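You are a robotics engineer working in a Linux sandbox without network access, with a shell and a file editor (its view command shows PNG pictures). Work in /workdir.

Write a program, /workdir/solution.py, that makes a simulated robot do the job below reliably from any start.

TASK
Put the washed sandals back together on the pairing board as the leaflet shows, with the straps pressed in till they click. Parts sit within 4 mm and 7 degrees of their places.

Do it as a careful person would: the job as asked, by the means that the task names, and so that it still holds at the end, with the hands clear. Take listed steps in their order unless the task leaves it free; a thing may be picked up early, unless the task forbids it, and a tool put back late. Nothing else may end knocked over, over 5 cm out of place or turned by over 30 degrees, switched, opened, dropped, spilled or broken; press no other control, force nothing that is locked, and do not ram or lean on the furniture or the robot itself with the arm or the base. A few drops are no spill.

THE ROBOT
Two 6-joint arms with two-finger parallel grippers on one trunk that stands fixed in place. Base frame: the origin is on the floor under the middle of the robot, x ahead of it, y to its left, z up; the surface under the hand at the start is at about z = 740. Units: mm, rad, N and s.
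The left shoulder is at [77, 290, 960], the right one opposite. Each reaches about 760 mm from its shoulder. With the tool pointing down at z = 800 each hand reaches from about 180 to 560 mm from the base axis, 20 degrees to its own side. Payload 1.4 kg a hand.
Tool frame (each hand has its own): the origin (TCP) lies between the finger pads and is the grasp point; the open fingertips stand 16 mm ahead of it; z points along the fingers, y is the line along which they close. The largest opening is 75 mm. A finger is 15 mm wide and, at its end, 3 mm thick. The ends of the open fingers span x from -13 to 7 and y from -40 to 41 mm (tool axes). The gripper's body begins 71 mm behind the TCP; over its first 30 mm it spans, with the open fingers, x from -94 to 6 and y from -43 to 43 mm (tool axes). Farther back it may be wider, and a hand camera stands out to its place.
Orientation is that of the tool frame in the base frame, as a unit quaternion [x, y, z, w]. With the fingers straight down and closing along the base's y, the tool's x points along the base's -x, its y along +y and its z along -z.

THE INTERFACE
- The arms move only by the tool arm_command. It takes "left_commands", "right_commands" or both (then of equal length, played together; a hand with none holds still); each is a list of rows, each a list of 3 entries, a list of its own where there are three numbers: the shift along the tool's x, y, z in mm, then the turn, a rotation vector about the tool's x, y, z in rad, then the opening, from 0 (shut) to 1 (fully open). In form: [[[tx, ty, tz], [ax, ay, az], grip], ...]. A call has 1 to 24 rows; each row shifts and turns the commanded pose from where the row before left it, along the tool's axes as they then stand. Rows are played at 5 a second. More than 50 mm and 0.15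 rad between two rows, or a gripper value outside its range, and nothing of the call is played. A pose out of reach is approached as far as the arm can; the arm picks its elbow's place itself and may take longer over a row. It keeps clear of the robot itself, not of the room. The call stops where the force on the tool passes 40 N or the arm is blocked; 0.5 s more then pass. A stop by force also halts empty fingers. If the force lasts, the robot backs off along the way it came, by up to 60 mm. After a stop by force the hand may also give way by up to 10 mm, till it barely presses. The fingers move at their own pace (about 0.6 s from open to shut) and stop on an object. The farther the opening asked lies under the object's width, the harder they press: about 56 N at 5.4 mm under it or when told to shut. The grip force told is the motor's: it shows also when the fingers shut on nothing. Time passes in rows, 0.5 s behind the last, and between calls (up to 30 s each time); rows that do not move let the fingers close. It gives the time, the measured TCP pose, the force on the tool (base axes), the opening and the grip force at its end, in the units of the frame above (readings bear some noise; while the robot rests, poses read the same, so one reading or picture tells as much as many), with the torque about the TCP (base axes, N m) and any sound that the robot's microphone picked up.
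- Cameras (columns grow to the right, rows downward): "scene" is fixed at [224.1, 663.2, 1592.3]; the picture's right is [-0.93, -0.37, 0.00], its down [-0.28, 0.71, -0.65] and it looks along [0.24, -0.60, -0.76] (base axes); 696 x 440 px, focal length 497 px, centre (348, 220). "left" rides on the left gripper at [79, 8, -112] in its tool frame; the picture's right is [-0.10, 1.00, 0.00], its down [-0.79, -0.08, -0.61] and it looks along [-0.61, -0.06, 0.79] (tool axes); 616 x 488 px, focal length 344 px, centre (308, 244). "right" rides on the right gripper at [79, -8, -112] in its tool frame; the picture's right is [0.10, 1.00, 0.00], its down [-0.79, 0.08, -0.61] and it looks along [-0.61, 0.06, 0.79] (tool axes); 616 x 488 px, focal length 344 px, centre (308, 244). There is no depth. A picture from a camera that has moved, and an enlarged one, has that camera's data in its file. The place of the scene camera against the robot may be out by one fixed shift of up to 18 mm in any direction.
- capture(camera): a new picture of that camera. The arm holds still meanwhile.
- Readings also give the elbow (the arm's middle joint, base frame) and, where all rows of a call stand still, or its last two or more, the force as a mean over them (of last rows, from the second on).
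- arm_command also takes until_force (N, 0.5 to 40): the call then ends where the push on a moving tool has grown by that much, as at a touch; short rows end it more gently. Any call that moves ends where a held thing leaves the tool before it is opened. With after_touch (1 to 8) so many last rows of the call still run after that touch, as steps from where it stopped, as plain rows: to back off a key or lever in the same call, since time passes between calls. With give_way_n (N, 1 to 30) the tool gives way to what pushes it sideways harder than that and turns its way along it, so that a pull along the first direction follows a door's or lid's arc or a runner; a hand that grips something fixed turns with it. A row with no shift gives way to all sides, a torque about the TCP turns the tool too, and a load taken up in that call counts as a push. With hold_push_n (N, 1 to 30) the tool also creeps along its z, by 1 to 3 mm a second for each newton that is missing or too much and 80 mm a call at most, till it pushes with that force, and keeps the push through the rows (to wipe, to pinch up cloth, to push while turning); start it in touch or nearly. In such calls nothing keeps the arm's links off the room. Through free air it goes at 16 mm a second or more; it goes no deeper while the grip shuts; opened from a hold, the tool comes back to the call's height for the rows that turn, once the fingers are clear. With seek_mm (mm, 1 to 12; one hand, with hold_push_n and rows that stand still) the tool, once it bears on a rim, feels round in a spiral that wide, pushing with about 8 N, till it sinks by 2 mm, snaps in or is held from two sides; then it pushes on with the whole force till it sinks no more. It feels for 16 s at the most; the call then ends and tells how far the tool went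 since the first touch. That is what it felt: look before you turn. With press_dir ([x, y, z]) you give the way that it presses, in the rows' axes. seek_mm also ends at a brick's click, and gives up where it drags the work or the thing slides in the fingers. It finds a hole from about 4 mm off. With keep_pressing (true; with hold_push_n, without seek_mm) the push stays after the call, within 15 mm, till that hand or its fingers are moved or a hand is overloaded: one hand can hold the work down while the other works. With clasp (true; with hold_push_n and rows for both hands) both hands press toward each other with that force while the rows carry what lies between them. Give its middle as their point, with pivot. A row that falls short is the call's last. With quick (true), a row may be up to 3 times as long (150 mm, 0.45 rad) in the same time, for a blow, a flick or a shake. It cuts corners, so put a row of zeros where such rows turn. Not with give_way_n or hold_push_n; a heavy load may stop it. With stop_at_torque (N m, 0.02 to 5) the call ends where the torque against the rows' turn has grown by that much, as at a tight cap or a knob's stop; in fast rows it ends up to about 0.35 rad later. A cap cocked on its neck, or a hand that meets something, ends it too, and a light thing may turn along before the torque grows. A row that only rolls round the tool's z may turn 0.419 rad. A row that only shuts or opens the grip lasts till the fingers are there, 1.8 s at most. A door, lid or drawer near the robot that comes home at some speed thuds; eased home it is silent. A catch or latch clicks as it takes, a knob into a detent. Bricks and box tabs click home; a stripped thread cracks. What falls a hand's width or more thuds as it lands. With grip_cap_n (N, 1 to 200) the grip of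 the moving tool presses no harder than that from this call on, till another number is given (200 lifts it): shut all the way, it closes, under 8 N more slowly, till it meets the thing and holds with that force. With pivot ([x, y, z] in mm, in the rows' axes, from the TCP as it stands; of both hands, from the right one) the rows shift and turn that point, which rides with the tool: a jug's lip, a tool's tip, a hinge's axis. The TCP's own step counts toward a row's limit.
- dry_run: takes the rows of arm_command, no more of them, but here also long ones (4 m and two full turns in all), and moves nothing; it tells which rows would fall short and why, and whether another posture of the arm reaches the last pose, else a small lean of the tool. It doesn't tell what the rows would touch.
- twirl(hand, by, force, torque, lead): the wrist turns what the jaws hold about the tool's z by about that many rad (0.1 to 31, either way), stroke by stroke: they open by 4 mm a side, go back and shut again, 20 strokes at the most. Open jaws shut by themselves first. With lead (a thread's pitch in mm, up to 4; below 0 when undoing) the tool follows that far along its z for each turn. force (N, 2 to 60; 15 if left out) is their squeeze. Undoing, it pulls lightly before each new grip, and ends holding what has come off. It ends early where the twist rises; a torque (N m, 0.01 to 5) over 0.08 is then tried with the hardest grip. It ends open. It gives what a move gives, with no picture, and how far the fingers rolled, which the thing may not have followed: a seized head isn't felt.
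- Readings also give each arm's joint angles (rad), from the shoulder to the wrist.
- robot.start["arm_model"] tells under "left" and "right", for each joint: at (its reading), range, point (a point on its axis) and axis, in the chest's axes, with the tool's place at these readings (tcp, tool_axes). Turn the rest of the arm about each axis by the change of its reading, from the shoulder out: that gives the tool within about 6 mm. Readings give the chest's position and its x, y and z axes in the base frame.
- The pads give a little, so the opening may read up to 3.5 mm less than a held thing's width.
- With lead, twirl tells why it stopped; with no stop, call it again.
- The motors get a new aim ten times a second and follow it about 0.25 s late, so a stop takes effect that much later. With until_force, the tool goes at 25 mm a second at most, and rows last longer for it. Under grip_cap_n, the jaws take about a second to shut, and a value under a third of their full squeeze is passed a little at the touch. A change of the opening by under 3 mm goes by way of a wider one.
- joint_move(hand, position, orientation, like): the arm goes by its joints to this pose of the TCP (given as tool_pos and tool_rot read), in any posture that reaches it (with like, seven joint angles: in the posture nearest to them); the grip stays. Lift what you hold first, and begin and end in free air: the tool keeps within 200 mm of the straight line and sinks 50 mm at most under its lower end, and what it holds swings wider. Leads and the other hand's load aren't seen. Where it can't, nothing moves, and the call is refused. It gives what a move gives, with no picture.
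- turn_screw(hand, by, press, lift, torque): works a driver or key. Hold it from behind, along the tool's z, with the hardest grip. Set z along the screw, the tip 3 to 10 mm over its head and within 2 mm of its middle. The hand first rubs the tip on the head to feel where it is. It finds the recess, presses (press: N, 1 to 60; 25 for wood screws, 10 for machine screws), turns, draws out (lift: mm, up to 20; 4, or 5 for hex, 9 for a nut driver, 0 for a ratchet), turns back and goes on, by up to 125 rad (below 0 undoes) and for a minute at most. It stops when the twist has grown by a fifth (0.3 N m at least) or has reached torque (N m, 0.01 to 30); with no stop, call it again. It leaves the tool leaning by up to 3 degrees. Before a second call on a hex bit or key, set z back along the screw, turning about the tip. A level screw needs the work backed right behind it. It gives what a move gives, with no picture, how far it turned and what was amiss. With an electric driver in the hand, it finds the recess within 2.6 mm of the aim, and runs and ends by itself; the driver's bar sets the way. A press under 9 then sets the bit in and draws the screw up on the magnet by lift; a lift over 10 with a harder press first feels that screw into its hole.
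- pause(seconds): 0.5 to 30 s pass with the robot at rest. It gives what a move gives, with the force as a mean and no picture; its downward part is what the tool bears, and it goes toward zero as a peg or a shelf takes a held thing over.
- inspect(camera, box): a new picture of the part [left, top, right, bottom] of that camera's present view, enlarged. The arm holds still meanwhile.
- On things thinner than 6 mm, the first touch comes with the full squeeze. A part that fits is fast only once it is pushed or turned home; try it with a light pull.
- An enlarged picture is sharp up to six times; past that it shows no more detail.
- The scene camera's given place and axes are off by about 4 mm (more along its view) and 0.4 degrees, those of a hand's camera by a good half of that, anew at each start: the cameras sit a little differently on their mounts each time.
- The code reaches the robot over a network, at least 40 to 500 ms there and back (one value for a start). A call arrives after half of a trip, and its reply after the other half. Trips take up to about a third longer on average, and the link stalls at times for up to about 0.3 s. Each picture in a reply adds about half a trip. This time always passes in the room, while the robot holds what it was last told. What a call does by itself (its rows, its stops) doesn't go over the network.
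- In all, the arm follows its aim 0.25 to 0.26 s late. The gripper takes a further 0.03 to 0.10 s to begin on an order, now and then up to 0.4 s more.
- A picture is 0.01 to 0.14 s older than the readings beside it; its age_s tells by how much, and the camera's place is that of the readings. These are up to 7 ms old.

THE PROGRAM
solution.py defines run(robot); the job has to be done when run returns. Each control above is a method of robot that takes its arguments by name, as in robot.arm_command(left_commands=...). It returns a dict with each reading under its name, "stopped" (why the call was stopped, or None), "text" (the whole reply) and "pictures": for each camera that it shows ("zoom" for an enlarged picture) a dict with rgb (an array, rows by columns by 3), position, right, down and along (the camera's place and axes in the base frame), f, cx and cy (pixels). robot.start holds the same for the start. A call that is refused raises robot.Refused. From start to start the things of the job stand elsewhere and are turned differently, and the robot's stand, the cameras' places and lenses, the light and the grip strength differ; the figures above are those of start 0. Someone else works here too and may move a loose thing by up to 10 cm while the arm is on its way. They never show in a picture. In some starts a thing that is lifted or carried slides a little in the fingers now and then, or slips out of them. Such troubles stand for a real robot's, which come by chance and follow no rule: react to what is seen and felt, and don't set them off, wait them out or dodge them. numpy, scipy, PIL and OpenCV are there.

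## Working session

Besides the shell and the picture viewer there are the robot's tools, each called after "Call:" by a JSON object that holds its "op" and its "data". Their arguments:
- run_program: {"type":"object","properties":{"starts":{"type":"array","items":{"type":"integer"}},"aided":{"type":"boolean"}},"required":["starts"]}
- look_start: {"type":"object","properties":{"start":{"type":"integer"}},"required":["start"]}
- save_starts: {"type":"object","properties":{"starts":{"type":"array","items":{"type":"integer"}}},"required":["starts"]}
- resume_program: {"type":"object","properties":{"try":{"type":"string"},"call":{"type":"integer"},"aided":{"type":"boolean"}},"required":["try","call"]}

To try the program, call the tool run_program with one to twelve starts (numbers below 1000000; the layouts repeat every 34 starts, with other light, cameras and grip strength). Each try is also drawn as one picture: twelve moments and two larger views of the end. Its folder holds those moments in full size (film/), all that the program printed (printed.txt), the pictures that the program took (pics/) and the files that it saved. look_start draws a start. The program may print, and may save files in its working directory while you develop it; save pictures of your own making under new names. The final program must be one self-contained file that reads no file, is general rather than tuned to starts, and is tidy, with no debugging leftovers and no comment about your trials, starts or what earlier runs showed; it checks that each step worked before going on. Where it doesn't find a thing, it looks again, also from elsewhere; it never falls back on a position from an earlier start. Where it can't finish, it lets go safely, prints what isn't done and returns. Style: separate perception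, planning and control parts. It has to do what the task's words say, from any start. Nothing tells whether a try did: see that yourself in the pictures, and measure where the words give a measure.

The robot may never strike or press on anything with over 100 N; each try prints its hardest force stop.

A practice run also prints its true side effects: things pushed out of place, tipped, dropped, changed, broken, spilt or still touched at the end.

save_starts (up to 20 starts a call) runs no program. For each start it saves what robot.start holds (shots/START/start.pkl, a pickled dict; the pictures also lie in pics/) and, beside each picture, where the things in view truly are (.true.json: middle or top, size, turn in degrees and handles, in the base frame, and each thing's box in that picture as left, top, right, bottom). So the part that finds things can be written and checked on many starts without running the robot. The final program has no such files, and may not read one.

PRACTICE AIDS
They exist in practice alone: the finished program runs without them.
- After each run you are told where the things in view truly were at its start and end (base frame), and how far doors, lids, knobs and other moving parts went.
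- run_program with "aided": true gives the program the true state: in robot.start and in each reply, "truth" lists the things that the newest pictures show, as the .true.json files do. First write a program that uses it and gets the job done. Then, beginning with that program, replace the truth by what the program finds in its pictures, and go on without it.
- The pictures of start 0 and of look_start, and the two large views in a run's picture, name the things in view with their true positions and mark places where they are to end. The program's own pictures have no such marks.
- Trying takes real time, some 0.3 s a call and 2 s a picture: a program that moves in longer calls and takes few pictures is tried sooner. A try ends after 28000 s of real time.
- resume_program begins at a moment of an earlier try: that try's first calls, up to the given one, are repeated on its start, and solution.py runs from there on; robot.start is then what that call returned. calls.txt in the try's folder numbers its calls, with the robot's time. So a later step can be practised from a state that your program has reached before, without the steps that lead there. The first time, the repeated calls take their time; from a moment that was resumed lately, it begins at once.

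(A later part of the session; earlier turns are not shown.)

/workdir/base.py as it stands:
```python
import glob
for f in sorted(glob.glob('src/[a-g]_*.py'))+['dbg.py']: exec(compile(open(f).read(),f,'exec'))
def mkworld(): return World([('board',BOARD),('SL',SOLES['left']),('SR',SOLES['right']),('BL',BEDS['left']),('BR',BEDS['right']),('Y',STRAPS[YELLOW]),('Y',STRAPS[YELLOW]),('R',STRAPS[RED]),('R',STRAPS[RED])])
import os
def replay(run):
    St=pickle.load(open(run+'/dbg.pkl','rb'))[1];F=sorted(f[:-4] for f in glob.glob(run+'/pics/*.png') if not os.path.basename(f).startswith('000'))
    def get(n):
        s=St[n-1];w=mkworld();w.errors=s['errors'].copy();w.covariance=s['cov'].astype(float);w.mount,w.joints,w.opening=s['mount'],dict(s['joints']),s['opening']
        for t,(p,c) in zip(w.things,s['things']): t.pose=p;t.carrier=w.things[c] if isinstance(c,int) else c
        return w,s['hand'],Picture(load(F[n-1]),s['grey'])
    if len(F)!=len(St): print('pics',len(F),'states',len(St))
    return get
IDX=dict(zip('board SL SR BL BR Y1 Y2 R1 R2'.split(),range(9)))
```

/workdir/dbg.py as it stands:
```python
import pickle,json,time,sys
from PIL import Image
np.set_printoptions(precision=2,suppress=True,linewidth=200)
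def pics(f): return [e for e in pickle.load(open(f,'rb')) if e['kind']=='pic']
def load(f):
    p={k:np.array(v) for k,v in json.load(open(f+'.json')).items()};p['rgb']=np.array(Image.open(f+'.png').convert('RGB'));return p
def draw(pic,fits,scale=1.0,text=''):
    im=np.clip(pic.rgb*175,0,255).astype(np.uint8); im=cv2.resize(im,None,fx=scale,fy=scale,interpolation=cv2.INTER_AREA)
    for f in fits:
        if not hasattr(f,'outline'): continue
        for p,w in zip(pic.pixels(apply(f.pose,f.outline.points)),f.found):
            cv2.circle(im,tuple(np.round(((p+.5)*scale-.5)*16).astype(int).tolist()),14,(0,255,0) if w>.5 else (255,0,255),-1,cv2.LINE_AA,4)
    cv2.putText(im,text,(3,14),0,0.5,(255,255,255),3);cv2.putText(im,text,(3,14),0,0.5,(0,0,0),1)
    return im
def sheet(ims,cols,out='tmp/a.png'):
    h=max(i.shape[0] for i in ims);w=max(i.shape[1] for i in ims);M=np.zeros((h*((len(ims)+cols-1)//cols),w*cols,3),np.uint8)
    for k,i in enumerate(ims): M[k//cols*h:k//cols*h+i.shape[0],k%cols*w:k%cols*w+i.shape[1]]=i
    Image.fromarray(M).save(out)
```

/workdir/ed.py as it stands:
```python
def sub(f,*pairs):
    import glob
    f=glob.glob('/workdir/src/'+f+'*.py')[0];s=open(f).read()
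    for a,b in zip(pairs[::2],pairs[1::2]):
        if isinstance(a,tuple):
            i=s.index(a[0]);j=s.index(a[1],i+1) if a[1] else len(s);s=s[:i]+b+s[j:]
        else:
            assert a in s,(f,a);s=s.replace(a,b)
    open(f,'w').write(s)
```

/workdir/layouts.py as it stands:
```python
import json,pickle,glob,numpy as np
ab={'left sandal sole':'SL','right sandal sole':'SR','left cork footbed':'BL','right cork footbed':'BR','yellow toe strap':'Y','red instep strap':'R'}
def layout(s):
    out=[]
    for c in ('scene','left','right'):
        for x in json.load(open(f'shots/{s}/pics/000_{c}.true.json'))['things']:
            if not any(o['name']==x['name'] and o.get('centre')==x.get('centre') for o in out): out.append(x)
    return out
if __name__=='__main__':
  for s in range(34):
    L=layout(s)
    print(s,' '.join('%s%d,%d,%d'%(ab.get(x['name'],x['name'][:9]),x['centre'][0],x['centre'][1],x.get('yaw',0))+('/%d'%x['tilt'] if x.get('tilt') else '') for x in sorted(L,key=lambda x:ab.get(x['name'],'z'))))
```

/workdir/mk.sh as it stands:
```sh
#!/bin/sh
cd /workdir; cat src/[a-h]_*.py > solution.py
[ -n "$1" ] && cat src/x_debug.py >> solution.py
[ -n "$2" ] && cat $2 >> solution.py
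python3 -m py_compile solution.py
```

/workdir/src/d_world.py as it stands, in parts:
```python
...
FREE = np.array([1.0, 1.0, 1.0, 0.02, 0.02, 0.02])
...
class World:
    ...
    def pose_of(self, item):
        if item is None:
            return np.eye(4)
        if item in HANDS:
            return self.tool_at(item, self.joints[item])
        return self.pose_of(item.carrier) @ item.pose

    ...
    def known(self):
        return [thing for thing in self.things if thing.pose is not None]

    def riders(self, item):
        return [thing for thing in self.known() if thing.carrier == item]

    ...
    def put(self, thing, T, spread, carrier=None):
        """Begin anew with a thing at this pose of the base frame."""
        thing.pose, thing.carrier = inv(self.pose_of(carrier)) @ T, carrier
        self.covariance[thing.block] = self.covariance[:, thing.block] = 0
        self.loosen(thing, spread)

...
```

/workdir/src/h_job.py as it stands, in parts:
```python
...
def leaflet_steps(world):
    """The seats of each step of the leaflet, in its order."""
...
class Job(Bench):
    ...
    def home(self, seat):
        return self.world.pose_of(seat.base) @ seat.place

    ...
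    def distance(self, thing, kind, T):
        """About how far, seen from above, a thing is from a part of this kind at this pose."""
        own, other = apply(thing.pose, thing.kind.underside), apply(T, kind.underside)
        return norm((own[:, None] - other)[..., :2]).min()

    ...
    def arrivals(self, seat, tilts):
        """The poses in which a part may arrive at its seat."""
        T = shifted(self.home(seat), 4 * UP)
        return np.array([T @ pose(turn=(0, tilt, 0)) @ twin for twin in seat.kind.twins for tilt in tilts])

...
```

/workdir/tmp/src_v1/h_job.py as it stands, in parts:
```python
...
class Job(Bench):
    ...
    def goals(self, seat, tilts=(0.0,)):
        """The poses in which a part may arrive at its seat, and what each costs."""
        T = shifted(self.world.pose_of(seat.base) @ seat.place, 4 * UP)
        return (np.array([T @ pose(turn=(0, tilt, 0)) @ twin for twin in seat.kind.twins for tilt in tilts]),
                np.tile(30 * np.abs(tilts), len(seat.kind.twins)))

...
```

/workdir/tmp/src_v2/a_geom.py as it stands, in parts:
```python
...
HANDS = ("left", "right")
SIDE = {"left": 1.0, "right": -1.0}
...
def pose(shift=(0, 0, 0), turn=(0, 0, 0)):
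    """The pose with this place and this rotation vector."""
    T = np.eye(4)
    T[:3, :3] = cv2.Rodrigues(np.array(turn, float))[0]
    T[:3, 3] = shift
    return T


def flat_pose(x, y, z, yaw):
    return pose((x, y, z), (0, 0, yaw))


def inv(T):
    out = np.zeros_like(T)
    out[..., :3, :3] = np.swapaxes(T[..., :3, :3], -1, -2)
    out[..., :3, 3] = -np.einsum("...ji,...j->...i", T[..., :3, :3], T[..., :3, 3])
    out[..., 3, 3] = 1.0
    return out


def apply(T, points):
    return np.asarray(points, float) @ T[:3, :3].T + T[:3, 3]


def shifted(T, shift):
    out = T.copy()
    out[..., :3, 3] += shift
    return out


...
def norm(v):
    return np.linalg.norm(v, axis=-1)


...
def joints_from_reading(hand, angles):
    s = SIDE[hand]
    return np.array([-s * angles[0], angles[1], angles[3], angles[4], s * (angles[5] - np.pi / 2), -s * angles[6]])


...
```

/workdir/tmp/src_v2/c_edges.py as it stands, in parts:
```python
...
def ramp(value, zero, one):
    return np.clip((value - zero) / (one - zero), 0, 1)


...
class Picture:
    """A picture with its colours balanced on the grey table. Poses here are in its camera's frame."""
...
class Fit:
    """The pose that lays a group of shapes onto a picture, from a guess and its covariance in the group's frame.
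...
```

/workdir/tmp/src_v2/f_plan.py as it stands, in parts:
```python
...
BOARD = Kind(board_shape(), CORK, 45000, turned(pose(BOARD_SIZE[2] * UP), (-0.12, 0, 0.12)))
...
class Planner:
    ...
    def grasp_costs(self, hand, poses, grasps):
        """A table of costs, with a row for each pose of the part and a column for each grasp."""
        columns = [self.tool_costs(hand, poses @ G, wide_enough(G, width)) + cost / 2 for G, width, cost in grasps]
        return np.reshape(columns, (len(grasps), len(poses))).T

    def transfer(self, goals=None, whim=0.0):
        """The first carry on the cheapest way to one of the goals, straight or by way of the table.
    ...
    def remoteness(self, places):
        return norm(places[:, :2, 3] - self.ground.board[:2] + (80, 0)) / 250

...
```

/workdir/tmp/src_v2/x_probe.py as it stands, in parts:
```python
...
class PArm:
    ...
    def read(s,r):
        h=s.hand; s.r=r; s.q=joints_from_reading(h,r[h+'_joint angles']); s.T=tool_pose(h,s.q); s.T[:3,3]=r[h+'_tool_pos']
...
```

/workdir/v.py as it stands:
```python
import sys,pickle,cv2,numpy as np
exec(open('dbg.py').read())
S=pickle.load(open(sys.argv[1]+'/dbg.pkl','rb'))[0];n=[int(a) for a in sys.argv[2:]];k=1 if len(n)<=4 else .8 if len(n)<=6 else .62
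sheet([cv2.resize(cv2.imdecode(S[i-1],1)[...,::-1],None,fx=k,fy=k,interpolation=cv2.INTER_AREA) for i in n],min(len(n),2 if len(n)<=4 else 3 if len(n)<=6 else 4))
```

```bash
cd /workdir; ./L 020 0 | cut -c1-150; grep -h centred runs/020*/log.txt
```

```text
== runs/020_start5
  53 PICK SL left cost 0.2 final 1 at -50 lean 15 cant 0 from 531,241,-6 to 560,59,0
 106 PUT_IN SL True ssD [-1.1  0.6  0.8 -0.   0.1 -0.1]
 106 PICK SR right cost 0.2 final 1 at -51 lean 20 cant 0 from 561,-207,6 to 558,-55,1
 166 PUT_IN SR True sssD [-0.4  0.7  1.1  0.   0.1 -0. ]
 166 PICK BL right cost 6.4 final 0 at -16 lean 15 cant 0 from 546,-348,166 to 445,-253,-75
 190   SLID p28 load BL 0.98/146 [ 0.7  1.2  0.6  1.  -3.1 -0.4] 
 229 PICK BL right cost 1.4 final 1 at -23 lean 40 cant 0 from 445,-256,-75 to 557,64,1
 247   SLID p35 load BL 0.70/89 [ 3.  -1.4  1.5  1.5 -2.1 -0.8] 
 391 MISHAP p64 it does not go into the sole
 391 PUT_IN BL False ssDbPDsDbPDssDbPDssDbPDsDbPDssDbPDsDbPDsDbPD [ 2.  -0.2  4.4 -0.  -0.8 -0.4]
 427 CHECK views 3 empty ['left footbed', 'right footbed']
 427 PICK BL right cost 1.4 final 1 at -41 lean 40 cant 0 from 469,-184,0 to 557,66,0
 492 PUT_IN BL True sssDbPD [-0.8  0.   0.1 -0.1 -0.   0.2]
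 492 PICK BR left cost 6.7 final 0 at -15 lean 20 cant 0 from 565,460,-130 to 401,254,75
 535   SLID p85 load BR 0.95/167 [ 1.9 -0.4  2.  -1.1 -7.9 -0.3] 
 569 PICK BR left cost 1.3 final 1 at -23 lean 35 cant 0 from 400,255,75 to 560,-50,1
 584 MISHAP p90 it is not between the fingers
 598 CHECK views 3 empty ['right footbed', 'left toe strap']
 606 PICK BR left cost 2.2 final 1 at -40 lean 30 cant 0 from 453,274,71 to 560,-49,1
 662 PUT_IN BR True ssDbPD [-0.8 -0.8  0.2  0.4  0.3 -0.2]
 662 PICK Y2 left cost 1.9 final 1 at -0 lean 42 cant 10 from 417,102,0 to 597,67,1
 720 PUT_IN Y2 True ssDb/b [ 0.  0.  0.  0.  0. -0.]
 734 PICK Y1 right cost 2.3 final 1 at -0 lean 49 cant -16 from 419,-8,158 to 599,-49,-179
 812 PUT_IN Y1 True ssssDbP/bbb [ 0. -0.  0.  0.  0.  0.]
 812 PICK R1 left cost 7.8 final 1 at -0 lean 63 cant -15 from 750,389,143 to 539,67,1
 861 MISHAP p133 the left sole is not seen in its place
 861 PUT_IN R1 False  [-1.6  2.2 31.4  0.1  0.3  0.3]
 905 PICK R1 left cost 0.6 final 1 at -0 lean 35 cant 0 from 510,190,76 to 538,68,1
 979 PUT_IN R1 True ssssDsDb/ [-0.  0.  0. -0.  0.  0.]
 993 PICK R2 right cost 7.2 final 1 at -0 lean 63 cant -22 from 774,-275,131 to 542,-48,-179
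1024 MISHAP p154 the right sole is not seen in its place
1024 PUT_IN R2 False  [ 2.3 -0.6 35.2 -0.8  0.  -0.7]
1045 PICK R2 right cost 0.9 final 1 at 0 lean 35 cant -5 from 581,-159,105 to 542,-48,-179
1100 PUT_IN R2 True ssDbP/ [ 0.  0. -0.  0. -0.  0.]
1116 CHECK views 3 empty []
1125 END pics 167 real 1088 cpu 76
== runs/020_start7
  55 PICK SL left cost 0.7 final 1 at -51 lean 25 cant 0 from 489,166,-2 to 562,10,0
  98 PUT_IN SL True ssD [ 0.3 -0.4  0.8 -0.1  0.1 -0. ]
  98 PICK SR right cost 0.1 final 1 at -50 lean 15 cant 0 from 575,-246,28 to 562,-106,0
 154 PUT_IN SR True ssssD [-1.6 -1.8  0.2  0.4  0.4 -0.3]
 154 PICK BL right cost 5.9 final 0 at -17 lean 10 cant 0 from 513,-456,-144 to 492,-306,-90
 200 PICK BL right cost 0.9 final 1 at -40 lean 30 cant 0 from 492,-306,-90 to 562,10,0
 255 PUT_IN BL True sssDbPD [ 0.6  0.6  0.  -0.1  0.3 -0.3]
 255 PICK BR left cost 5.8 final 0 at -18 lean 0 cant 0 from 453,391,-129 to 426,200,60
 303 PICK BR right cost 0.8 final 1 at -23 lean 35 cant 0 from 425,200,60 to 561,-107,0
 338   SLID p55 load BR 0.97/121 [-1.3  0.3 -0.   0.3  4.   0.1] 
 398 MISHAP p73 it does not go into the sole
 398 PUT_IN BR False sDsDsDsDssDsDsDsD [ 1.4 -1.1  4.3 -0.4 -1.6  0.5]
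 419 CHECK views 3 empty ['right footbed', 'left toe strap']
 424 PICK BR right cost 0.5 final 1 at -21 lean 20 cant 0 from 536,-240,-0 to 562,-107,0
 466 PUT_IN BR True sDbPD [-1.4 -0.9  0.5  0.2  0.1 -0. ]
 466 PICK Y2 left cost 2.6 final 0 at 14 lean 50 cant -0 from 462,57,-40 to 448,114,90
 488   SLID p92 load Y2 0.71/74 [-0.5 -2.   2.6 -6.1  2.1  1.3] 
 509 PICK Y2 left cost 2.8 final 1 at 0 lean 49 cant 15 from 455,115,89 to 604,10,1
 567 PUT_IN Y2 True sssDbP/bbb [ 0.  0.  0. -0.  0. -0.]
 567 PICK Y1 right cost 2.1 final 1 at 0 lean 42 cant -10 from 395,-159,39 to 602,-106,-180
 625 PUT_IN Y1 True sssDb/ [ 0.  0. -0. -0. -0. -0.]
 625 PICK R1 left cost 1.0 final 1 at -0 lean 49 cant 0 from 624,329,132 to 545,8,1
 707 PUT_IN R1 True sssDsDssDssDbP/ [ 0. -0.  0.  0. -0.  0.]
 707 PICK R2 right cost 1.5 final 1 at -0 lean 56 cant 0 from 724,-366,99 to 545,-106,-180
 731   SLID p134 load R2 0.97/62 [-0.  -0.8  0.5 -0.6 -3.3  0.1] 
 739 MISHAP p135 the right sole is not seen in its place
 739 PUT_IN R2 False  [ 3.5  0.2 35.9 -1.1 -0.9  0.3]
 755 PICK R2 right cost 0.7 final 1 at 0 lean 21 cant -5 from 540,-239,119 to 545,-106,-180
 803 PUT_IN R2 True ssDbPPP/ [ 0.  0. -0. -0.  0. -0.]
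 811 CHECK views 3 empty []
 817 END pics 148 real 899 cpu 63
 711   centred [-1.4  1.6  1.3 -0.3 -0.3 -0.1]
 804   centred [ 0.9  2.4  0.5  0.4 -0.2  0.2]
 970   centred [-0.4  0.9  1.2 -0.4 -0.4  0.4]
1091   centred [ 0.6  1.6  0.6  0.5 -0.2  0.1]
 561   centred [ 1.4 -3.2  0.1 -0.4 -0.4  0.2]
 618   centred [ 0.1 -1.4  1.1  0.1  0.2 -0.5]
 701   centred [ 0.  -0.4  0.5 -0.6 -0.4  0.5]
 796   centred [-1.1 -1.3  1.1  0.1  0.2 -0.6]
```

```bash
cd /workdir && awk '$1>=245 && $1<=330' runs/020_start5/log.txt | cut -c1-110; awk '$1>=318 && $1<=365' runs/020_start7/log.txt | cut -c1-110; python3 v.py runs/020_start5 38 39 40 133
```

```text
 247   SLID p35 load BL 0.70/89 [ 3.  -1.4  1.5  1.5 -2.1 -0.8] 
 247   in hand [ 1.9 -0.1  3.   1.5 -2.2 -0.1] width 46.4 reaches 1
 256       p36 r SL 0.83/191 [ 2.   1.2  4.8  0.5 -0.2 -0.1] 
 256       p36 load BL 0.89/109 [-2.   0.2 -1.5 -1.3  2.   0.7] 
 262       p37 r SL 0.76/219 [ 3.5 -1.9  2.8  0.3 -0.2 -0.2] 
 262       p37 load BL 0.77/129 [-0.2  0.2 -0.  -0.   0.1  0.2] 
 262     p37 line_up [-1.5  3.6 12.8  0.3 -1.8  0.6] feet 9.9..15.6
 267       p38 r SL 0.78/201 [ 0.5 -0.3  0.5 -0.1  0.1 -0.1] 
 267       p38 load BL 0.80/133 [-0.2 -0.   0.  -0.   0.  -0. ] 
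 267     p38 line_up [-0.3  0.7  8.2  0.3 -1.8 -0. ] feet 5.3..11.0
 270       p39 r SL 0.78/205 [-0.1 -0.   0.4 -0.   0.1  0.1] 
 270       p39 load BL 0.89/141 [-0.2 -0.1  0.1  0.1  0.  -0.1] 
 270     p39 dip_in [-0.8 -0.5  3.3  0.1 -1.6 -0.2] feet 0.8..5.7
 275       p40 r SL 0.80/211 [ 0.7 -0.3  0.8  0.1  0.1 -0.2] 
 275       p40 load BL 0.88/143 [ 0.1 -0.1 -0.   0.2  0.  -0.2] 
 275     p40 lay_footbed [ 0.5  1.   2.9  0.4 -0.4 -0.2] feet 2.2..3.5
 282       p41 r SL 0.81/227 [ 1.3 -0.4  1.6  0.1 -0.2 -0.1] 
 282       p41 load BL 0.78/133 [ 0.1  0.2 -0.  -0.2  0.1  0.2] 
 282     p41 line_up [ 1.5  1.7 11.7  0.2 -1.8  0.1] feet 8.7..14.5
 284       p42 r SL 0.77/207 [ 0.1 -0.4  0.2 -0.   0.  -0.1] 
 284       p42 load BL 0.90/143 [-0.2 -0.1  0.   0.   0.  -0.1] 
 284     p42 dip_in [ 0.2  0.1  3.5 -0.3 -1.4  0.1] feet 1.3..5.8
 289       p43 r SL 0.79/209 [ 0.4  0.5  0.5  0.2  0.  -0.1] 
 289       p43 load BL 0.84/125 [ 0.2 -0.1 -0.   0.2 -0.  -0.2] 
 289     p43 lay_footbed [ 1.3  1.   2.8  0.5 -0.4 -0.3] feet 2.1..3.4
 296       p44 r SL 0.81/237 [ 1.1 -0.6  1.5  0.  -0.1 -0. ] 
 296       p44 load BL 0.79/136 [ 0.   0.2 -0.1 -0.1  0.   0.3] 
 296     p44 line_up [ 1.2  2.9 10.2  0.1 -1.7  0.4] feet 7.6..12.8
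 301       p45 r SL 0.82/236 [ 0.3 -0.1  0.6 -0.  -0.   0. ] 
 301       p45 load BL 0.78/135 [ 0.1  0.1 -0.  -0.1  0.   0. ] 
 301     p45 line_up [ 1.7  1.6 10.4  0.2 -2.  -0. ] feet 7.2..13.6
 304       p46 r SL 0.80/213 [ 0.2 -0.   0.4  0.   0.  -0.1] 
 304       p46 load BL 0.90/141 [-0.3 -0.2  0.1  0.1 -0.  -0.2] 
 304     p46 dip_in [ 0.3  0.   3.5 -0.1 -1.7 -0.2] feet 0.8..6.2
 309       p47 r SL 0.80/212 [ 0.4  0.4  0.7  0.2  0.  -0.1] 
 309       p47 load BL 0.92/137 [ 0.1 -0.1 -0.   0.1 -0.  -0.1] 
 309     p47 lay_footbed [ 0.7  1.   2.9  0.4 -0.4 -0.2] feet 2.1..3.6
 315       p48 r SL 0.84/232 [ 1.1 -0.4  1.4  0.1 -0.2 -0.1] 
 315       p48 load BL 0.77/129 [ 0.1  0.2 -0.1 -0.1  0.1  0.3] 
 315     p48 line_up [ 1.6  2.  12.4  0.4 -1.8  0.1] feet 9.6..15.2
 320       p49 r SL 0.79/208 [ 0.5 -0.3  0.6  0.   0.  -0.1] 
 320       p49 load BL 0.79/136 [ 0.1  0.   0.  -0.1 -0.  -0. ] 
 320     p49 line_up [ 1.3 -0.1  7.2 -0.1 -1.6  0.1] feet 4.6..9.8
 323       p50 r SL 0.82/221 [-0.   0.1  0.4  0.   0.   0. ] 
 323       p50 load BL 0.85/126 [-0.2 -0.2  0.1  0.1  0.  -0.2] 
 323     p50 dip_in [ 0.5 -1.3  3.  -0.2 -1.4 -0.1] feet 0.9..5.3
 328       p51 r SL 0.81/216 [-0.1  0.8  0.2  0.1  0.1  0.1] 
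 328       p51 load BL 0.91/132 [ 0.1 -0.1 -0.   0.  -0.1 -0.1] 
 328     p51 lay_footbed [ 1.1 -1.4  2.7 -0.2 -0.5 -0.5] feet 1.9..3.5
 321       p52 r R1 0.97/32 [ 5.  -2.3  6.9 -0.6 -0.5  0.2] 
 328       p53 r BR 0.96/189 [ 0.3  2.7  4.1  0.4 -0.4  0.3] 
 332       p54 r BR 0.96/191 [ 0.6  0.1  0.7  0.2 -0.1 -0.1] 
 338   SLID p55 load BR 0.97/121 [-1.3  0.3 -0.   0.3  4.   0.1] 
 338   in hand [-1.  -0.   1.4  0.4  3.9  0. ] width 46.4 reaches 2
 344       p56 r SR 0.84/95 [ 1.9 -0.2  0.8 -0.2 -0.3 -0.1] 
 344       p56 load BR 0.69/83 [ 0.1 -0.2 -0.1  0.1 -0.1 -0.3] 
 348       p57 r SR 0.89/227 [ 0.5 -0.8  0.1 -0.2 -0.   0.1] 
 348       p57 load BR 0.72/134 [-0.   0.  -0.   0.1  0.   0. ] 
 348     p57 line_up [ 2.4  1.2 12.9  0.4 -2.3  0.2] feet 9.2..16.7
 350       p58 r SR 0.88/207 [ 0.1 -0.4 -0.2 -0.1  0.  -0. ] 
 350       p58 load BR 0.72/124 [-0.2  0.1  0.  -0.3 -0.   0.1] 
 350     p58 dip_in [ 0.7  0.5  4.6 -0.1 -1.8  0.3] feet 1.6..7.5
 354       p59 r SR 0.87/222 [ 0.5 -0.1  0.5 -0.  -0.1 -0. ] 
 354       p59 load BR 0.70/131 [ 0.2 -0.  -0.   0.1  0.  -0. ] 
 354     p59 line_up [ 2.6 -0.  11.4  0.3 -2.1 -0.3] feet 8.1..14.8
 356       p60 r SR 0.87/197 [-0.1  0.  -0.3 -0.1  0.   0. ] 
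 356       p60 load BR 0.74/125 [-0.2  0.1  0.  -0.2  0.   0.1] 
 356     p60 dip_in [ 0.6 -1.1  4.3 -0.4 -1.5  0.1] feet 1.9..6.6
 360       p61 r SR 0.86/211 [ 0.3 -0.1  0.4 -0.  -0.1 -0. ] 
 360       p61 load BR 0.67/130 [ 0.2 -0.1 -0.   0.2  0.  -0.1] 
 360     p61 line_up [ 1.4  1.1  9.3  0.2 -1.8 -0.1] feet 6.4..12.1
 363       p62 r SR 0.86/196 [-0.2 -0.3 -0.3 -0.1  0.  -0.1] 
 363       p62 load BR 0.76/129 [-0.1  0.1  0.  -0.1 -0.   0.1] 
 363     p62 dip_in [ 0.6  0.8  4.5 -0.  -1.5  0.1] feet 2.1..6.9
```

View /workdir/tmp/a.png

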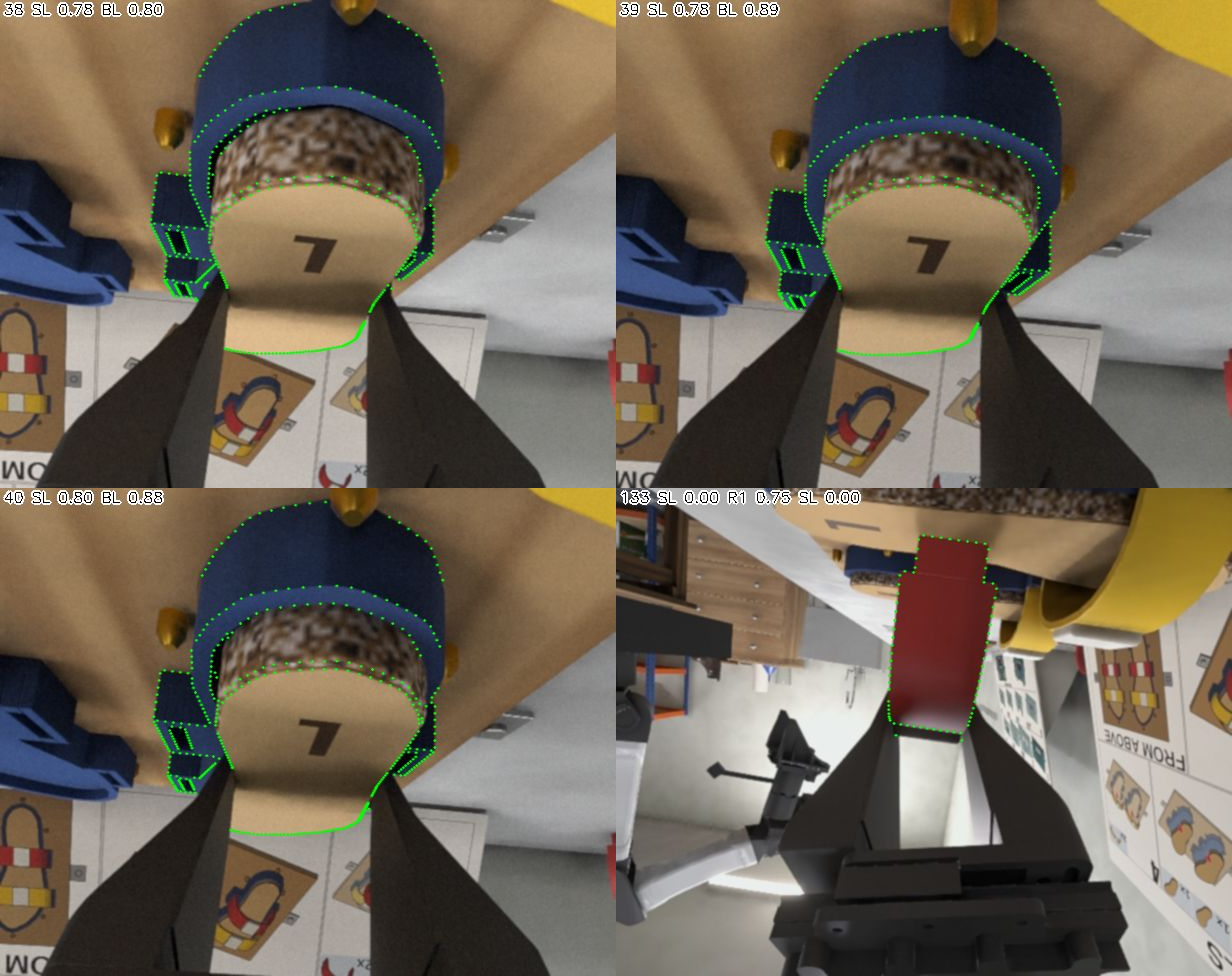

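```bash
cd /workdir && awk '$1>=645 && $1<=705' runs/020_start7/log.txt | grep -v load | cut -c1-110; awk '$1>=569 && $1<=606' runs/020_start5/log.txt | cut -c1-110; python3 v.py runs/020_start7 121 122; cp tmp/a.png tmp/b.png;  python3 v.py runs/020_start5 89 90; python3 -c "
from PIL import Image;import numpy as np
Image.fromarray(np.vstack([np.array(Image.open('tmp/'+n+'.png')) for n in 'ba'])).save('tmp/a.png')"
```

```text
 646   in hand [ 1.4 -0.6 -2.1 -0.2 -1.6 -0.4] width 27.4 reaches 1
 655       p118 l SL 0.71/19 [-3.6 -1.4  0.4 -0.1  0.4 -0.2] 
 659       p119 l SL 0.96/102 [ 0.3  1.7  2.   0.  -0.2  0.2] 
 659     p119 line_up [ 1.3 -1.7 13.2 -0.2 -0.3  0.3] feet 13.0..13.4
 663       p120 l SL 0.99/80 [-0.2  0.3  0.2 -0.   0.   0.1] 
 663     p120 line_up [ 0.2 -2.3 14.2 -0.  -0.2 -0.2] feet 14.1..14.3
 667       p121 l SL 0.92/106 [ 0.3  0.4  0.9 -0.5 -0.3  0.1] 
 667     p121 line_up [ 0.1  0.2  8.8  0.5  0.  -0.1] feet 8.5..9.2
 669       p122 l SL 0.95/109 [-0.   0.3  0.2 -0.3 -0.2  0.2] 
 669     p122 dip_in [ 0.1  0.1  8.7  0.8  0.3 -0.1] feet 8.1..9.2
 674       p123 l SL 0.98/79 [ 0.  -0.3  0.5  0.  -0.  -0.1] 
 674     p123 line_up [ 2.6 -0.4 15.8 -0.2 -0.7 -0.2] feet 15.5..16.0
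 676       p124 l SL 0.90/106 [ 0.1  0.3  0.2 -0.4 -0.1  0.1] 
 676     p124 dip_in [0.3 0.2 9.  0.2 0.2 0. ] feet 8.8..9.1
 680       p125 l SL 0.96/65 [ 0.1 -1.   0.7 -0.3  0.  -0.2] 
 680     p125 line_up [ 0.7  1.9 12.8  0.1 -0.1  0.2] feet 12.7..12.9
 684       p126 l SL 1.00/102 [-0.1 -0.3  0.3 -0.1  0.  -0.1] 
 684     p126 line_up [ 1.7  0.7 13.6 -0.3 -0.6  0.2] feet 13.3..13.8
 686       p127 l SL 0.89/106 [ 0.4  0.7  0.5 -0.3 -0.2  0.3] 
 686     p127 dip_in [ 0.2 -0.1  9.  -0.1  0.1 -0.2] feet 8.9..9.1
 690       p128 l SL 0.88/112 [ 0.  -0.7  0.7 -0.1 -0.  -0.2] 
 690     p128 line_up [-0.5  0.2  9.2  0.1  0.2  0.3] feet 9.1..9.3
 694       p129 l SL 1.00/67 [ 0.3 -0.3  0.6  0.4  0.  -0.1] 
 694     p129 line_up [ 2.6 -2.4 19.3 -0.7 -1.1 -0.1] feet 18.7..20.0
 696       p130 l SL 0.90/115 [-0.3 -0.6  0.2 -0.2  0.1  0. ] 
 696     p130 dip_in [-0.9 -0.8  2.2  0.   0.1 -0.2] feet 2.1..2.2
 700 TOLD left None ['heard: snap']
 701       p131 l board 0.92/26 [-0.1  0.2 -0.7  0.1  0.1  0.1] 
 701       p131 l SL 0.78/126 [ 1.7  0.1  1.  -0.1  0.1 -0.1] 
 701   centred [ 0.  -0.4  0.5 -0.6 -0.4  0.5]
 569       p88 l board 0.97/89 [-3.3 -2.   0.7 -0.1  0.1 -0.2] 
 569       p88 l Y1 0.89/47 [ 0.6  0.7  0.4  0.1 -0.3  0.1] 
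 569       p88 l Y2 0.89/65 [-0.3 -0.6  0.1  0.1 -0.  -0.6] 
 569       p88 l R2 0.04/1 [ 0.3  1.2 -0.1 -0.  -0.  -0.1] UNSEEN
 569    p88 found BR [400.5 255.3 747. ] yaw 75 tilt 0 share 0.98
 569 PICK BR left cost 1.3 final 1 at -23 lean 35 cant 0 from 400,255,75 to 560,-50,1
 578       p89 l BR 0.96/132 [-1.5  0.7 -1.9  0.1  0.1  0.1] 
 578       p89 l R1 1.00/60 [-0.7  0.1 -0.8  0.1 -0.  -0.3] 
 584       p90 l BR 0.03/5 [ 0.1  1.4 -0.7  0.2  0.   0.4] UNSEEN
 584     forget BR reach_round
 584 MISHAP p90 it is not between the fingers
 598       p91 l board 0.98/123 [-1.8 -3.2  0.  -0.3  0.1 -0.1] 
 598       p92 l SL 0.88/297 [-0.1  0.  -0.   0.  -0.2 -0.2] 
 598     sits SL [-2.2  1.1  1.2 -0.1  0.  -0.3]
 598       p92 l BL 0.83/165 [ 0.  -0.   0.2  0.1  0.1 -0.1] 
 598     sits BL [-0.8 -0.   0.3  0.   0.1  0.1]
 598       p93 l SR 0.93/509 [-0.1  0.1 -0.1 -0.  -0.   0. ] 
 598     sits SR [-0.1  1.5  1.4 -0.1 -0.   0. ]
 598 CHECK views 3 empty ['right footbed', 'left toe strap']
 606       p94 l board 0.97/99 [-1.7  1.1  1.  -0.1  0.1  0.1] 
 606       p94 l Y1 0.84/53 [ 0.1  0.4  0.3  0.  -0.   0.1] 
 606       p94 l Y2 0.89/66 [-0.  -0.1 -0.1  0.  -0.  -0.2] 
 606       p94 l R2 0.16/5 [ 0.2  1.1 -0.  -0.  -0.  -0.1] UNSEEN
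 606    p94 found BR [453.1 274.3 747. ] yaw 71 tilt 0 share 0.99
 606 PICK BR left cost 2.2 final 1 at -40 lean 30 cant 0 from 453,274,71 to 560,-49,1
```

View /workdir/tmp/a.png

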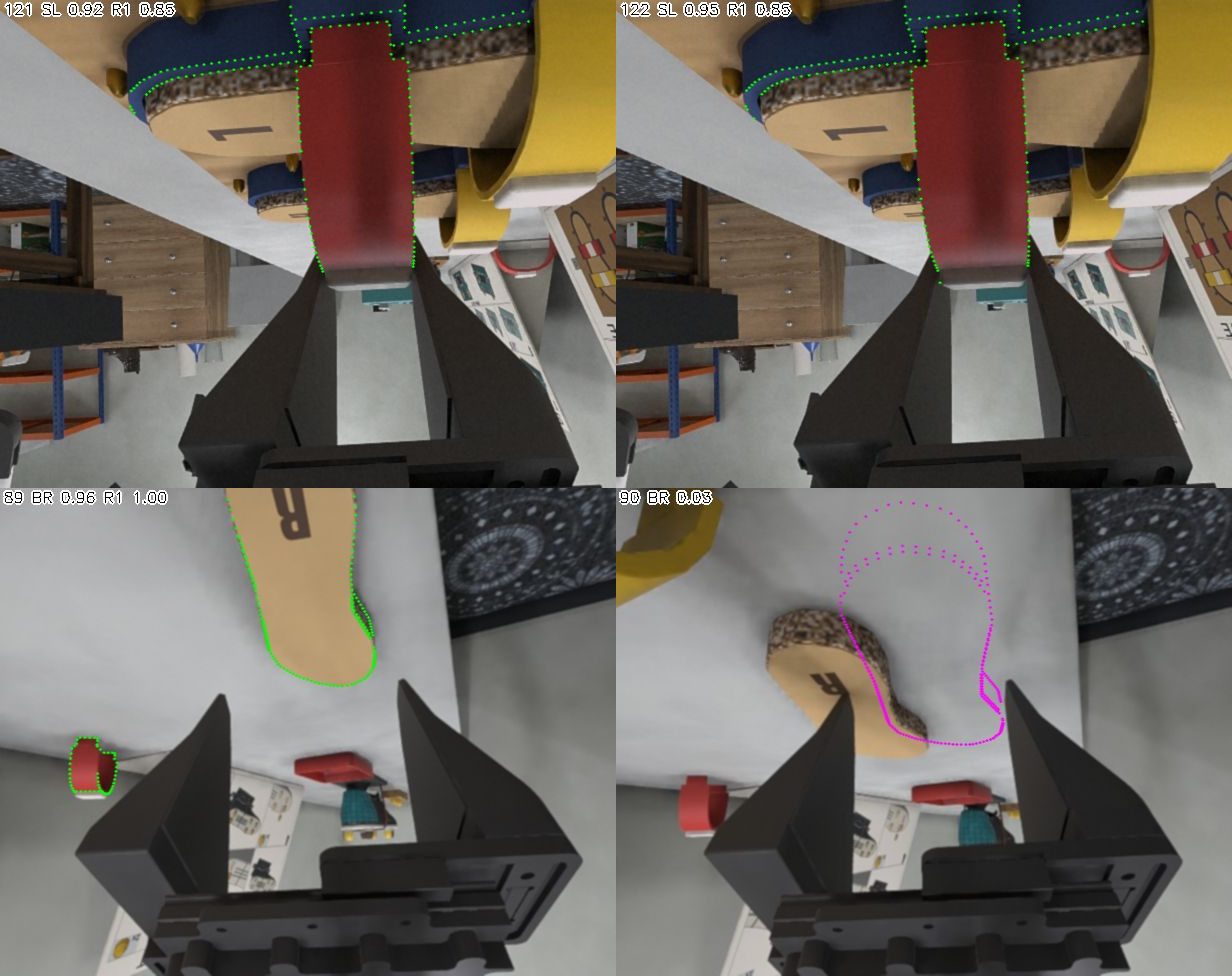

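```bash
cd /workdir && awk '$1>=548 && $1<=562 || $1>=785' runs/020_start7/log.txt | grep -v load | cut -c1-110; awk '$1>=790 && $1<=805' runs/020_start5/log.txt | grep -v load | cut -c1-110; cat > tr.py <<'E'
import pickle,sys
from layouts import ab
T=pickle.load(open(sys.argv[1]+'/dbg.pkl','rb'))[2];last={}
for n,t in T.items():
    for x in (t['things'] if isinstance(t,dict) else t) or []:
        k=ab.get(x['name'],x['name'])
        if k in sys.argv[2].split(','):
            v=(x.get('centre'),x.get('yaw'))
            if last.get(k)!=v: print('p%d'%n,k,*v,end=' | ');last[k]=v
E
python3 tr.py runs/020_start7 SL,leaflet; echo; python3 tr.py runs/020_start7 SR
```

```text
 548       p101 l SL 0.88/285 [ 0.3 -0.2  0.5 -0.1 -0.  -0. ] 
 548     p101 line_up [ 1.8 -0.6 15.1 -0.1 -0.6  0. ] feet 14.9..15.4
 550       p102 l SL 0.88/254 [-0.4 -0.2 -0.1 -0.1 -0.  -0.1] 
 550     p102 dip_in [-0.5  0.2  3.7  0.2  0.1  0.2] feet 3.6..3.9
 554 TOLD left None ['heard: snap']
 555       p103 l board 0.73/43 [-0.7  2.   2.8 -0.1  0.3  0.1] 
 555       p103 l SL 0.83/149 [ 1.  -0.2 -1.2 -0.2 -0.2 -0. ] 
 557       p104 l board 0.86/49 [-0.1  2.8  1.9 -0.1  0.2 -0. ] 
 557       p104 l SL 0.84/109 [ 0.3 -1.4 -1.  -0.3 -0.4 -0.8] 
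 559       p105 l board 0.86/46 [-0.1  1.2  1.9 -0.2  0.1 -0.2] 
 559       p105 l SL 0.86/152 [-0.2 -0.2 -0.5 -0.3 -0.5 -0.2] 
 561   centred [ 1.4 -3.2  0.1 -0.4 -0.4  0.2]
 786       p143 r SR 0.86/156 [-0.2 -0.3 -0.   0.  -0.   0. ] 
 786     p143 line_up [ 1.   0.1 12.4  0.3 -0.4 -0.2] feet 12.2..12.7
 788       p144 r SR 0.86/162 [-0.   0.1 -0.1  0.2  0.1  0. ] 
 788     p144 dip_in [-0.7 -0.9  3.5 -0.3  0.2 -0.1] feet 3.3..3.7
 794 TOLD right None ['heard: snap']
 796       p145 r board 0.99/104 [ 0.3 -0.6  0.3  0.  -0.   0. ] 
 796       p145 r SR 0.83/89 [-0.6  0.3 -0.1  0.1  0.   0.1] 
 796   centred [-1.1 -1.3  1.1  0.1  0.2 -0.6]
 803 PUT_IN R2 True ssDbPPP/ [ 0.  0. -0. -0.  0. -0.]
 803     drag [ 4.9 24.7 17.9 18.1 14.3  8.7] sag [-1.9 -1.9 -1.2 -1.9  6.  -0.8]
 811       p146 r board 1.00/99 [-0.4  1.1  0.1  0.1  0.1  0.1] 
 811       p147 r SL 0.83/166 [ 0.1 -1.2  0.8  0.8  0.4 -0.1] 
 811     sits SL [ 0.1 -1.5  1.2  0.1 -0.   0.4]
 811       p147 r BL 0.81/119 [-0.5 -0.1 -0.  -0.9  0.2  0.1] 
 811     sits BL [-0.4  0.3  0.7 -0.7  0.8 -0.2]
 811       p147 r Y2 0.92/80 [ 0.3  0.2  0.2  0.1 -0.2 -0.3] 
 811     sits Y2 [ 0.3  0.2  0.2  0.1 -0.2 -0.3]
 811       p147 r R1 0.98/138 [0.1 0.1 0.4 0.  0.2 0.8] 
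 811     sits R1 [0.1 0.1 0.3 0.  0.2 0.8]
 811       p148 r SR 0.82/141 [-1.1 -0.7  0.2 -0.2 -0.1  0. ] 
 811     sits SR [-2.  -2.   1.3 -0.1  0.  -0.5]
 811       p148 r BR 0.94/137 [ 0.1  0.4 -0.3  1.2  0.7 -0.3] 
 811     sits BR [-1.3 -0.5  0.2  1.4  0.8 -0.3]
 811       p148 r Y1 0.97/81 [ 0.2 -0.3  0.2 -0.8 -0.1  0.1] 
 811     sits Y1 [ 0.2 -0.3  0.2 -0.8 -0.1  0.1]
 811       p148 r R2 0.97/142 [ 0.3 -0.1  0.1  0.2  0.1 -0.3] 
 811     sits R2 [ 0.3 -0.1  0.1  0.2  0.1 -0.3]
 811 CHECK views 3 empty []
 817 END pics 148 real 899 cpu 63
 794 TOLD right None ['heard: snap']
 795       p125 r board 0.67/41 [-0.5 -2.   2.5  0.2  0.3  0. ] 
 795       p125 r SR 0.74/100 [ 1.9  1.6 -1.   0.6 -0.1  0.1] 
 798       p126 r board 0.68/38 [ 0.6 -1.   0.9 -0.1 -0.1  0.1] 
 798       p126 r SR 0.76/133 [-0.7 -0.4 -0.3  0.2 -0.3  0.6] 
 801       p127 r board 0.60/33 [ 0.7 -0.6  0.4 -0.2  0.1 -0.1] 
 801       p127 r SR 0.79/145 [-0.2  0.2 -0.1  0.2 -0.2  0.2] 
 804   centred [ 0.9  2.4  0.5  0.4 -0.2  0.2]
p1 SL [486.0, 164.0, 748.0] -3.0 | p2 leaflet [769.0, 600.0, 883.0] -90.0 | p5 leaflet [769.0, -50.0, 883.0] -90.0 | p8 leaflet [768.0, -690.0, 883.0] -90.0 | p9 leaflet [769.0, -50.0, 883.0] -90.0 | p11 SL [480.0, 165.0, 785.0] -3.0 | p12 SL [558.0, 8.0, 803.0] 0.0 | p13 SL [560.0, 6.0, 771.0] 0.0 | p14 SL [563.0, 5.0, 774.0] 0.0 | p15 SL [559.0, 7.0, 760.0] 0.0 | p29 leaflet [768.0, -690.0, 883.0] -90.0 | p33 leaflet [769.0, -50.0, 883.0] -90.0 | p44 SL [560.0, 7.0, 760.0] 0.0 | p45 SL [560.0, 6.0, 760.0] 1.0 | p47 leaflet [769.0, 600.0, 883.0] -90.0 | p50 leaflet [769.0, -50.0, 883.0] -90.0 | p103 SL [560.0, 7.0, 760.0] 1.0 | p104 SL [559.0, 6.0, 760.0] 0.0 | p105 SL [559.0, 6.0, 761.0] 0.0 | p106 SL [559.0, 6.0, 760.0] 0.0 | p115 leaflet [769.0, 600.0, 883.0] -90.0 |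 p115 leaflet [769.0, -50.0, 883.0] -90.0 | p116 leaflet [769.0, 600.0, 883.0] -90.0 | p116 leaflet [769.0, -50.0, 883.0] -90.0 | p117 leaflet [769.0, 600.0, 883.0] -90.0 | p117 leaflet [769.0, -50.0, 883.0] -90.0 | p131 SL [559.0, 7.0, 761.0] 0.0 | p132 SL [559.0, 7.0, 760.0] 0.0 | p132 leaflet [768.0, -690.0, 883.0] -90.0 | p132 leaflet [769.0, -50.0, 883.0] -90.0 | p133 leaflet [768.0, -690.0, 883.0] -90.0 | p133 leaflet [769.0, -50.0, 883.0] -90.0 | p134 leaflet [768.0, -690.0, 883.0] -90.0 | p134 leaflet [769.0, -50.0, 883.0] -90.0 | 
p1 SR [570.0, -248.0, 748.0] 27.0 | p20 SR [566.0, -248.0, 795.0] 28.0 | p21 SR [556.0, -109.0, 806.0] -1.0 | p22 SR [564.0, -103.0, 774.0] 0.0 | p23 SR [561.0, -109.0, 769.0] 0.0 | p24 SR [564.0, -104.0, 776.0] 0.0 | p25 SR [562.0, -108.0, 772.0] 0.0 | p26 SR [558.0, -109.0, 760.0] 0.0 | p114 SR [558.0, -110.0, 760.0] -1.0 | p145 SR [557.0, -110.0, 760.0] -1.0 | 
```

```bash
cd /workdir && cat > tmp/e4.py <<'E'
from ed import sub
sub('h_',
'''shifted(place, (*aside, 0))).mean() < seat.fitting.depth - 1.1:
                self.bring_to(hand, self.world.pose_of(seat.base) @ place @ inv(thing.pose))
''','''shifted(place, (*aside, 0))).min() < seat.fitting.depth - 1.8:
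                self.bring_home(hand, thing, seat, place)
''',
'.max() < 0.55 * seat.fitting.depth:','.max() < seat.fitting.depth - 0.8:',
'''                self.bring_to(hand, self.world.pose_of(seat.base) @ place @ inv(thing.pose))
                for force''','''                self.bring_home(hand, thing, seat, place)
                for force''',
'''    def bring_to(self''','''    def bring_home(self, hand, thing, seat, place):
        """Go on to a part's place in its sole, drawing the sole half way back to the middle between the pegs."""
        sole = self.world.pose_of(seat.base)
        back = (self.home(self.sole_seats[seat.side]) - sole)[:3, 3] * (0.5, 0.5, 0)
        self.bring_to(hand, shifted(sole, back.clip(-1.5, 1.5)) @ place @ inv(thing.pose))

    def bring_to(self''')
sub('f_',
'''            table = self.grasp_costs(hand, goals, grasps) + goal_costs[:, None]
''','''            table = self.grasp_costs(hand, goals, grasps) + goal_costs
''',
'''            goal_costs = np.zeros(len(goals))
''','''            goal_costs = np.array([[poor_view(grasp) for grasp, _, _ in grasps]])
''',
'''            goal_costs = self.remoteness(goals) + aside * 6 * ramp(norm(goals[:, :2, 3] - here[:2, 3]), 150, 50)
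''','''            goal_costs = (self.remoteness(goals) + aside * 6 * ramp(norm(goals[:, :2, 3] - here[:2, 3]), 150, 50))[:, None]
''',
'''class Planner:''','''def poor_view(grasp):
    """A cost for leaning so far that the hand's camera hardly sees the seat."""
    lean = np.arccos(-grasp[2, 2] / np.hypot(grasp[2, 0], grasp[2, 2]))
    return np.inf if lean > 0.9 else 5 * ramp(lean, 0.55, 0.98) ** 2


class Planner:''')
E
PYTHONPATH=. python3 tmp/e4.py && ./mk.sh dbg && cat > plantest.py <<'E'
exec(open('base.py').read())
exec(open('src/h_job.py').read())
from layouts import layout,ab
for s in eval(sys.argv[1]):
    w=mkworld();L=layout(s);rng=np.random.default_rng(0);t0=time.time()
    w.joints={h:np.zeros(6) for h in HANDS}
    S=[x for x in L if ab.get(x['name']) in ('SL','SR')]
    bx,by=BOARDS[s] if 0 else pickle.load(open('boards.pkl','rb'))[s]
    w.put(w.things[0],flat_pose(bx,by,751.8,0),FREE)
    for x in L:
        t=next((t for t in w.things if t.name==ab.get(x['name']) and t.pose is None),None)
        if t is None: continue
        T=flat_pose(0,0,740,np.radians(x['yaw']));w.put(t,shifted(T,(*(x['centre']-apply(T,t.kind.middle))[:2],0)),FREE)
    j=Job.__new__(Job);j.world=w;line='%d (%d,%d): '%(s,bx,by)
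    for seat in sum(leaflet_steps(w),[]):
        c=[t for t in w.known() if t.kind is seat.kind and t.carrier is None]
        if not c: line+='?? ';continue
        t=max(c,key=lambda t:SIDE[seat.side]*t.pose[1,3]);line+='| '+t.name+' '
        if [o for o in w.riders(None)[1:] if o is not t and j.distance(o,seat.kind,j.home(seat))<8]: line+='INWAY '
        for k in range(5):
            p=Planner(w,t,rng).transfer(j.arrivals(seat,[0.]))
            if p is None: line+='NONE!!! ';break
            G=p.grasp;line+='%s%.0f'%(p.hand[0],p.cost)+('' if t.kind.flat else ':%d/%d'%(np.degrees(np.arctan2(-G[2,0],-G[2,2])).round(),np.degrees(np.arcsin(G[2,1])).round()))+' '
            if p.final: break
            w.put(t,p.goal,FREE)
        w.put(t,j.home(seat),FREE,seat.base)
    print(line,flush=True)
E
cat > tmp/b.py <<'E'
exec(open('base.py').read())
from layouts import layout
B={}
for s in range(34):
    d=pickle.load(open(f'shots/{s}/start.pkl','rb'));p=Picture(d['pictures']['scene']);w=mkworld()
    w.joints={h:joints_from_reading(h,d[h+'_joint angles']) for h in HANDS};w.opening={h:75 for h in HANDS}
    best=None
    for x in (460,510,560):
        for y in (-100,-50,0,50,100):
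            T=inv(p.read_pose)@flat_pose(x,y,751.8,0)
            f=Fit(p,[(BOARD.shape,np.eye(4))],T,np.diag([20,20,2,.005,.005,.01])**2,[],(14,7,4))
            if best is None or f.share>best.share: best=f
    B[s]=(p.read_pose@best.pose)[:2,3].round();print(s,B[s],round(best.share,2),end='; ')
pickle.dump(B,open('boards.pkl','wb'))
E
python3 tmp/b.py
```

```text
0 [561.  -3.] 0.95; 1 [549. -29.] 0.9; 2 [469.  89.] 0.87; 3 [443. -56.] 0.96; 4 [565. -91.] 0.87; 5 [560.   8.] 0.93; 6 [452.  -1.] 0.82; 7 [567. -69.] 0.31; 8 [545. -96.] 0.91; 9 [511.  98.] 0.93; 10 [506.  50.] 0.56; 11 [508.  56.] 0.87; 12 [573.  53.] 0.98; 13 [490.  52.] 0.82; 14 [565.   6.] 0.7; 15 [512.  13.] 0.73; 16 [563. -70.] 0.95; 17 [460. -55.] 0.98; 18 [518. -71.] 0.54; 19 [503. -98.] 0.94; 20 [444. 108.] 0.82; 21 [521. -53.] 0.79; 22 [552. -92.] 0.98; 23 [539.  57.] 0.86; 24 [522.   1.] 0.31; 25 [448. -56.] 0.46; 26 [515.   6.] 0.83; 27 [449.  49.] 0.99; 28 [547.  53.] 0.68; 29 [573.  73.] 0.37; 30 [510.  94.] 1.0; 31 [507. -60.] 0.91; 32 [498. -62.] 0.87; 33 [452.  39.] 0.54; 
```

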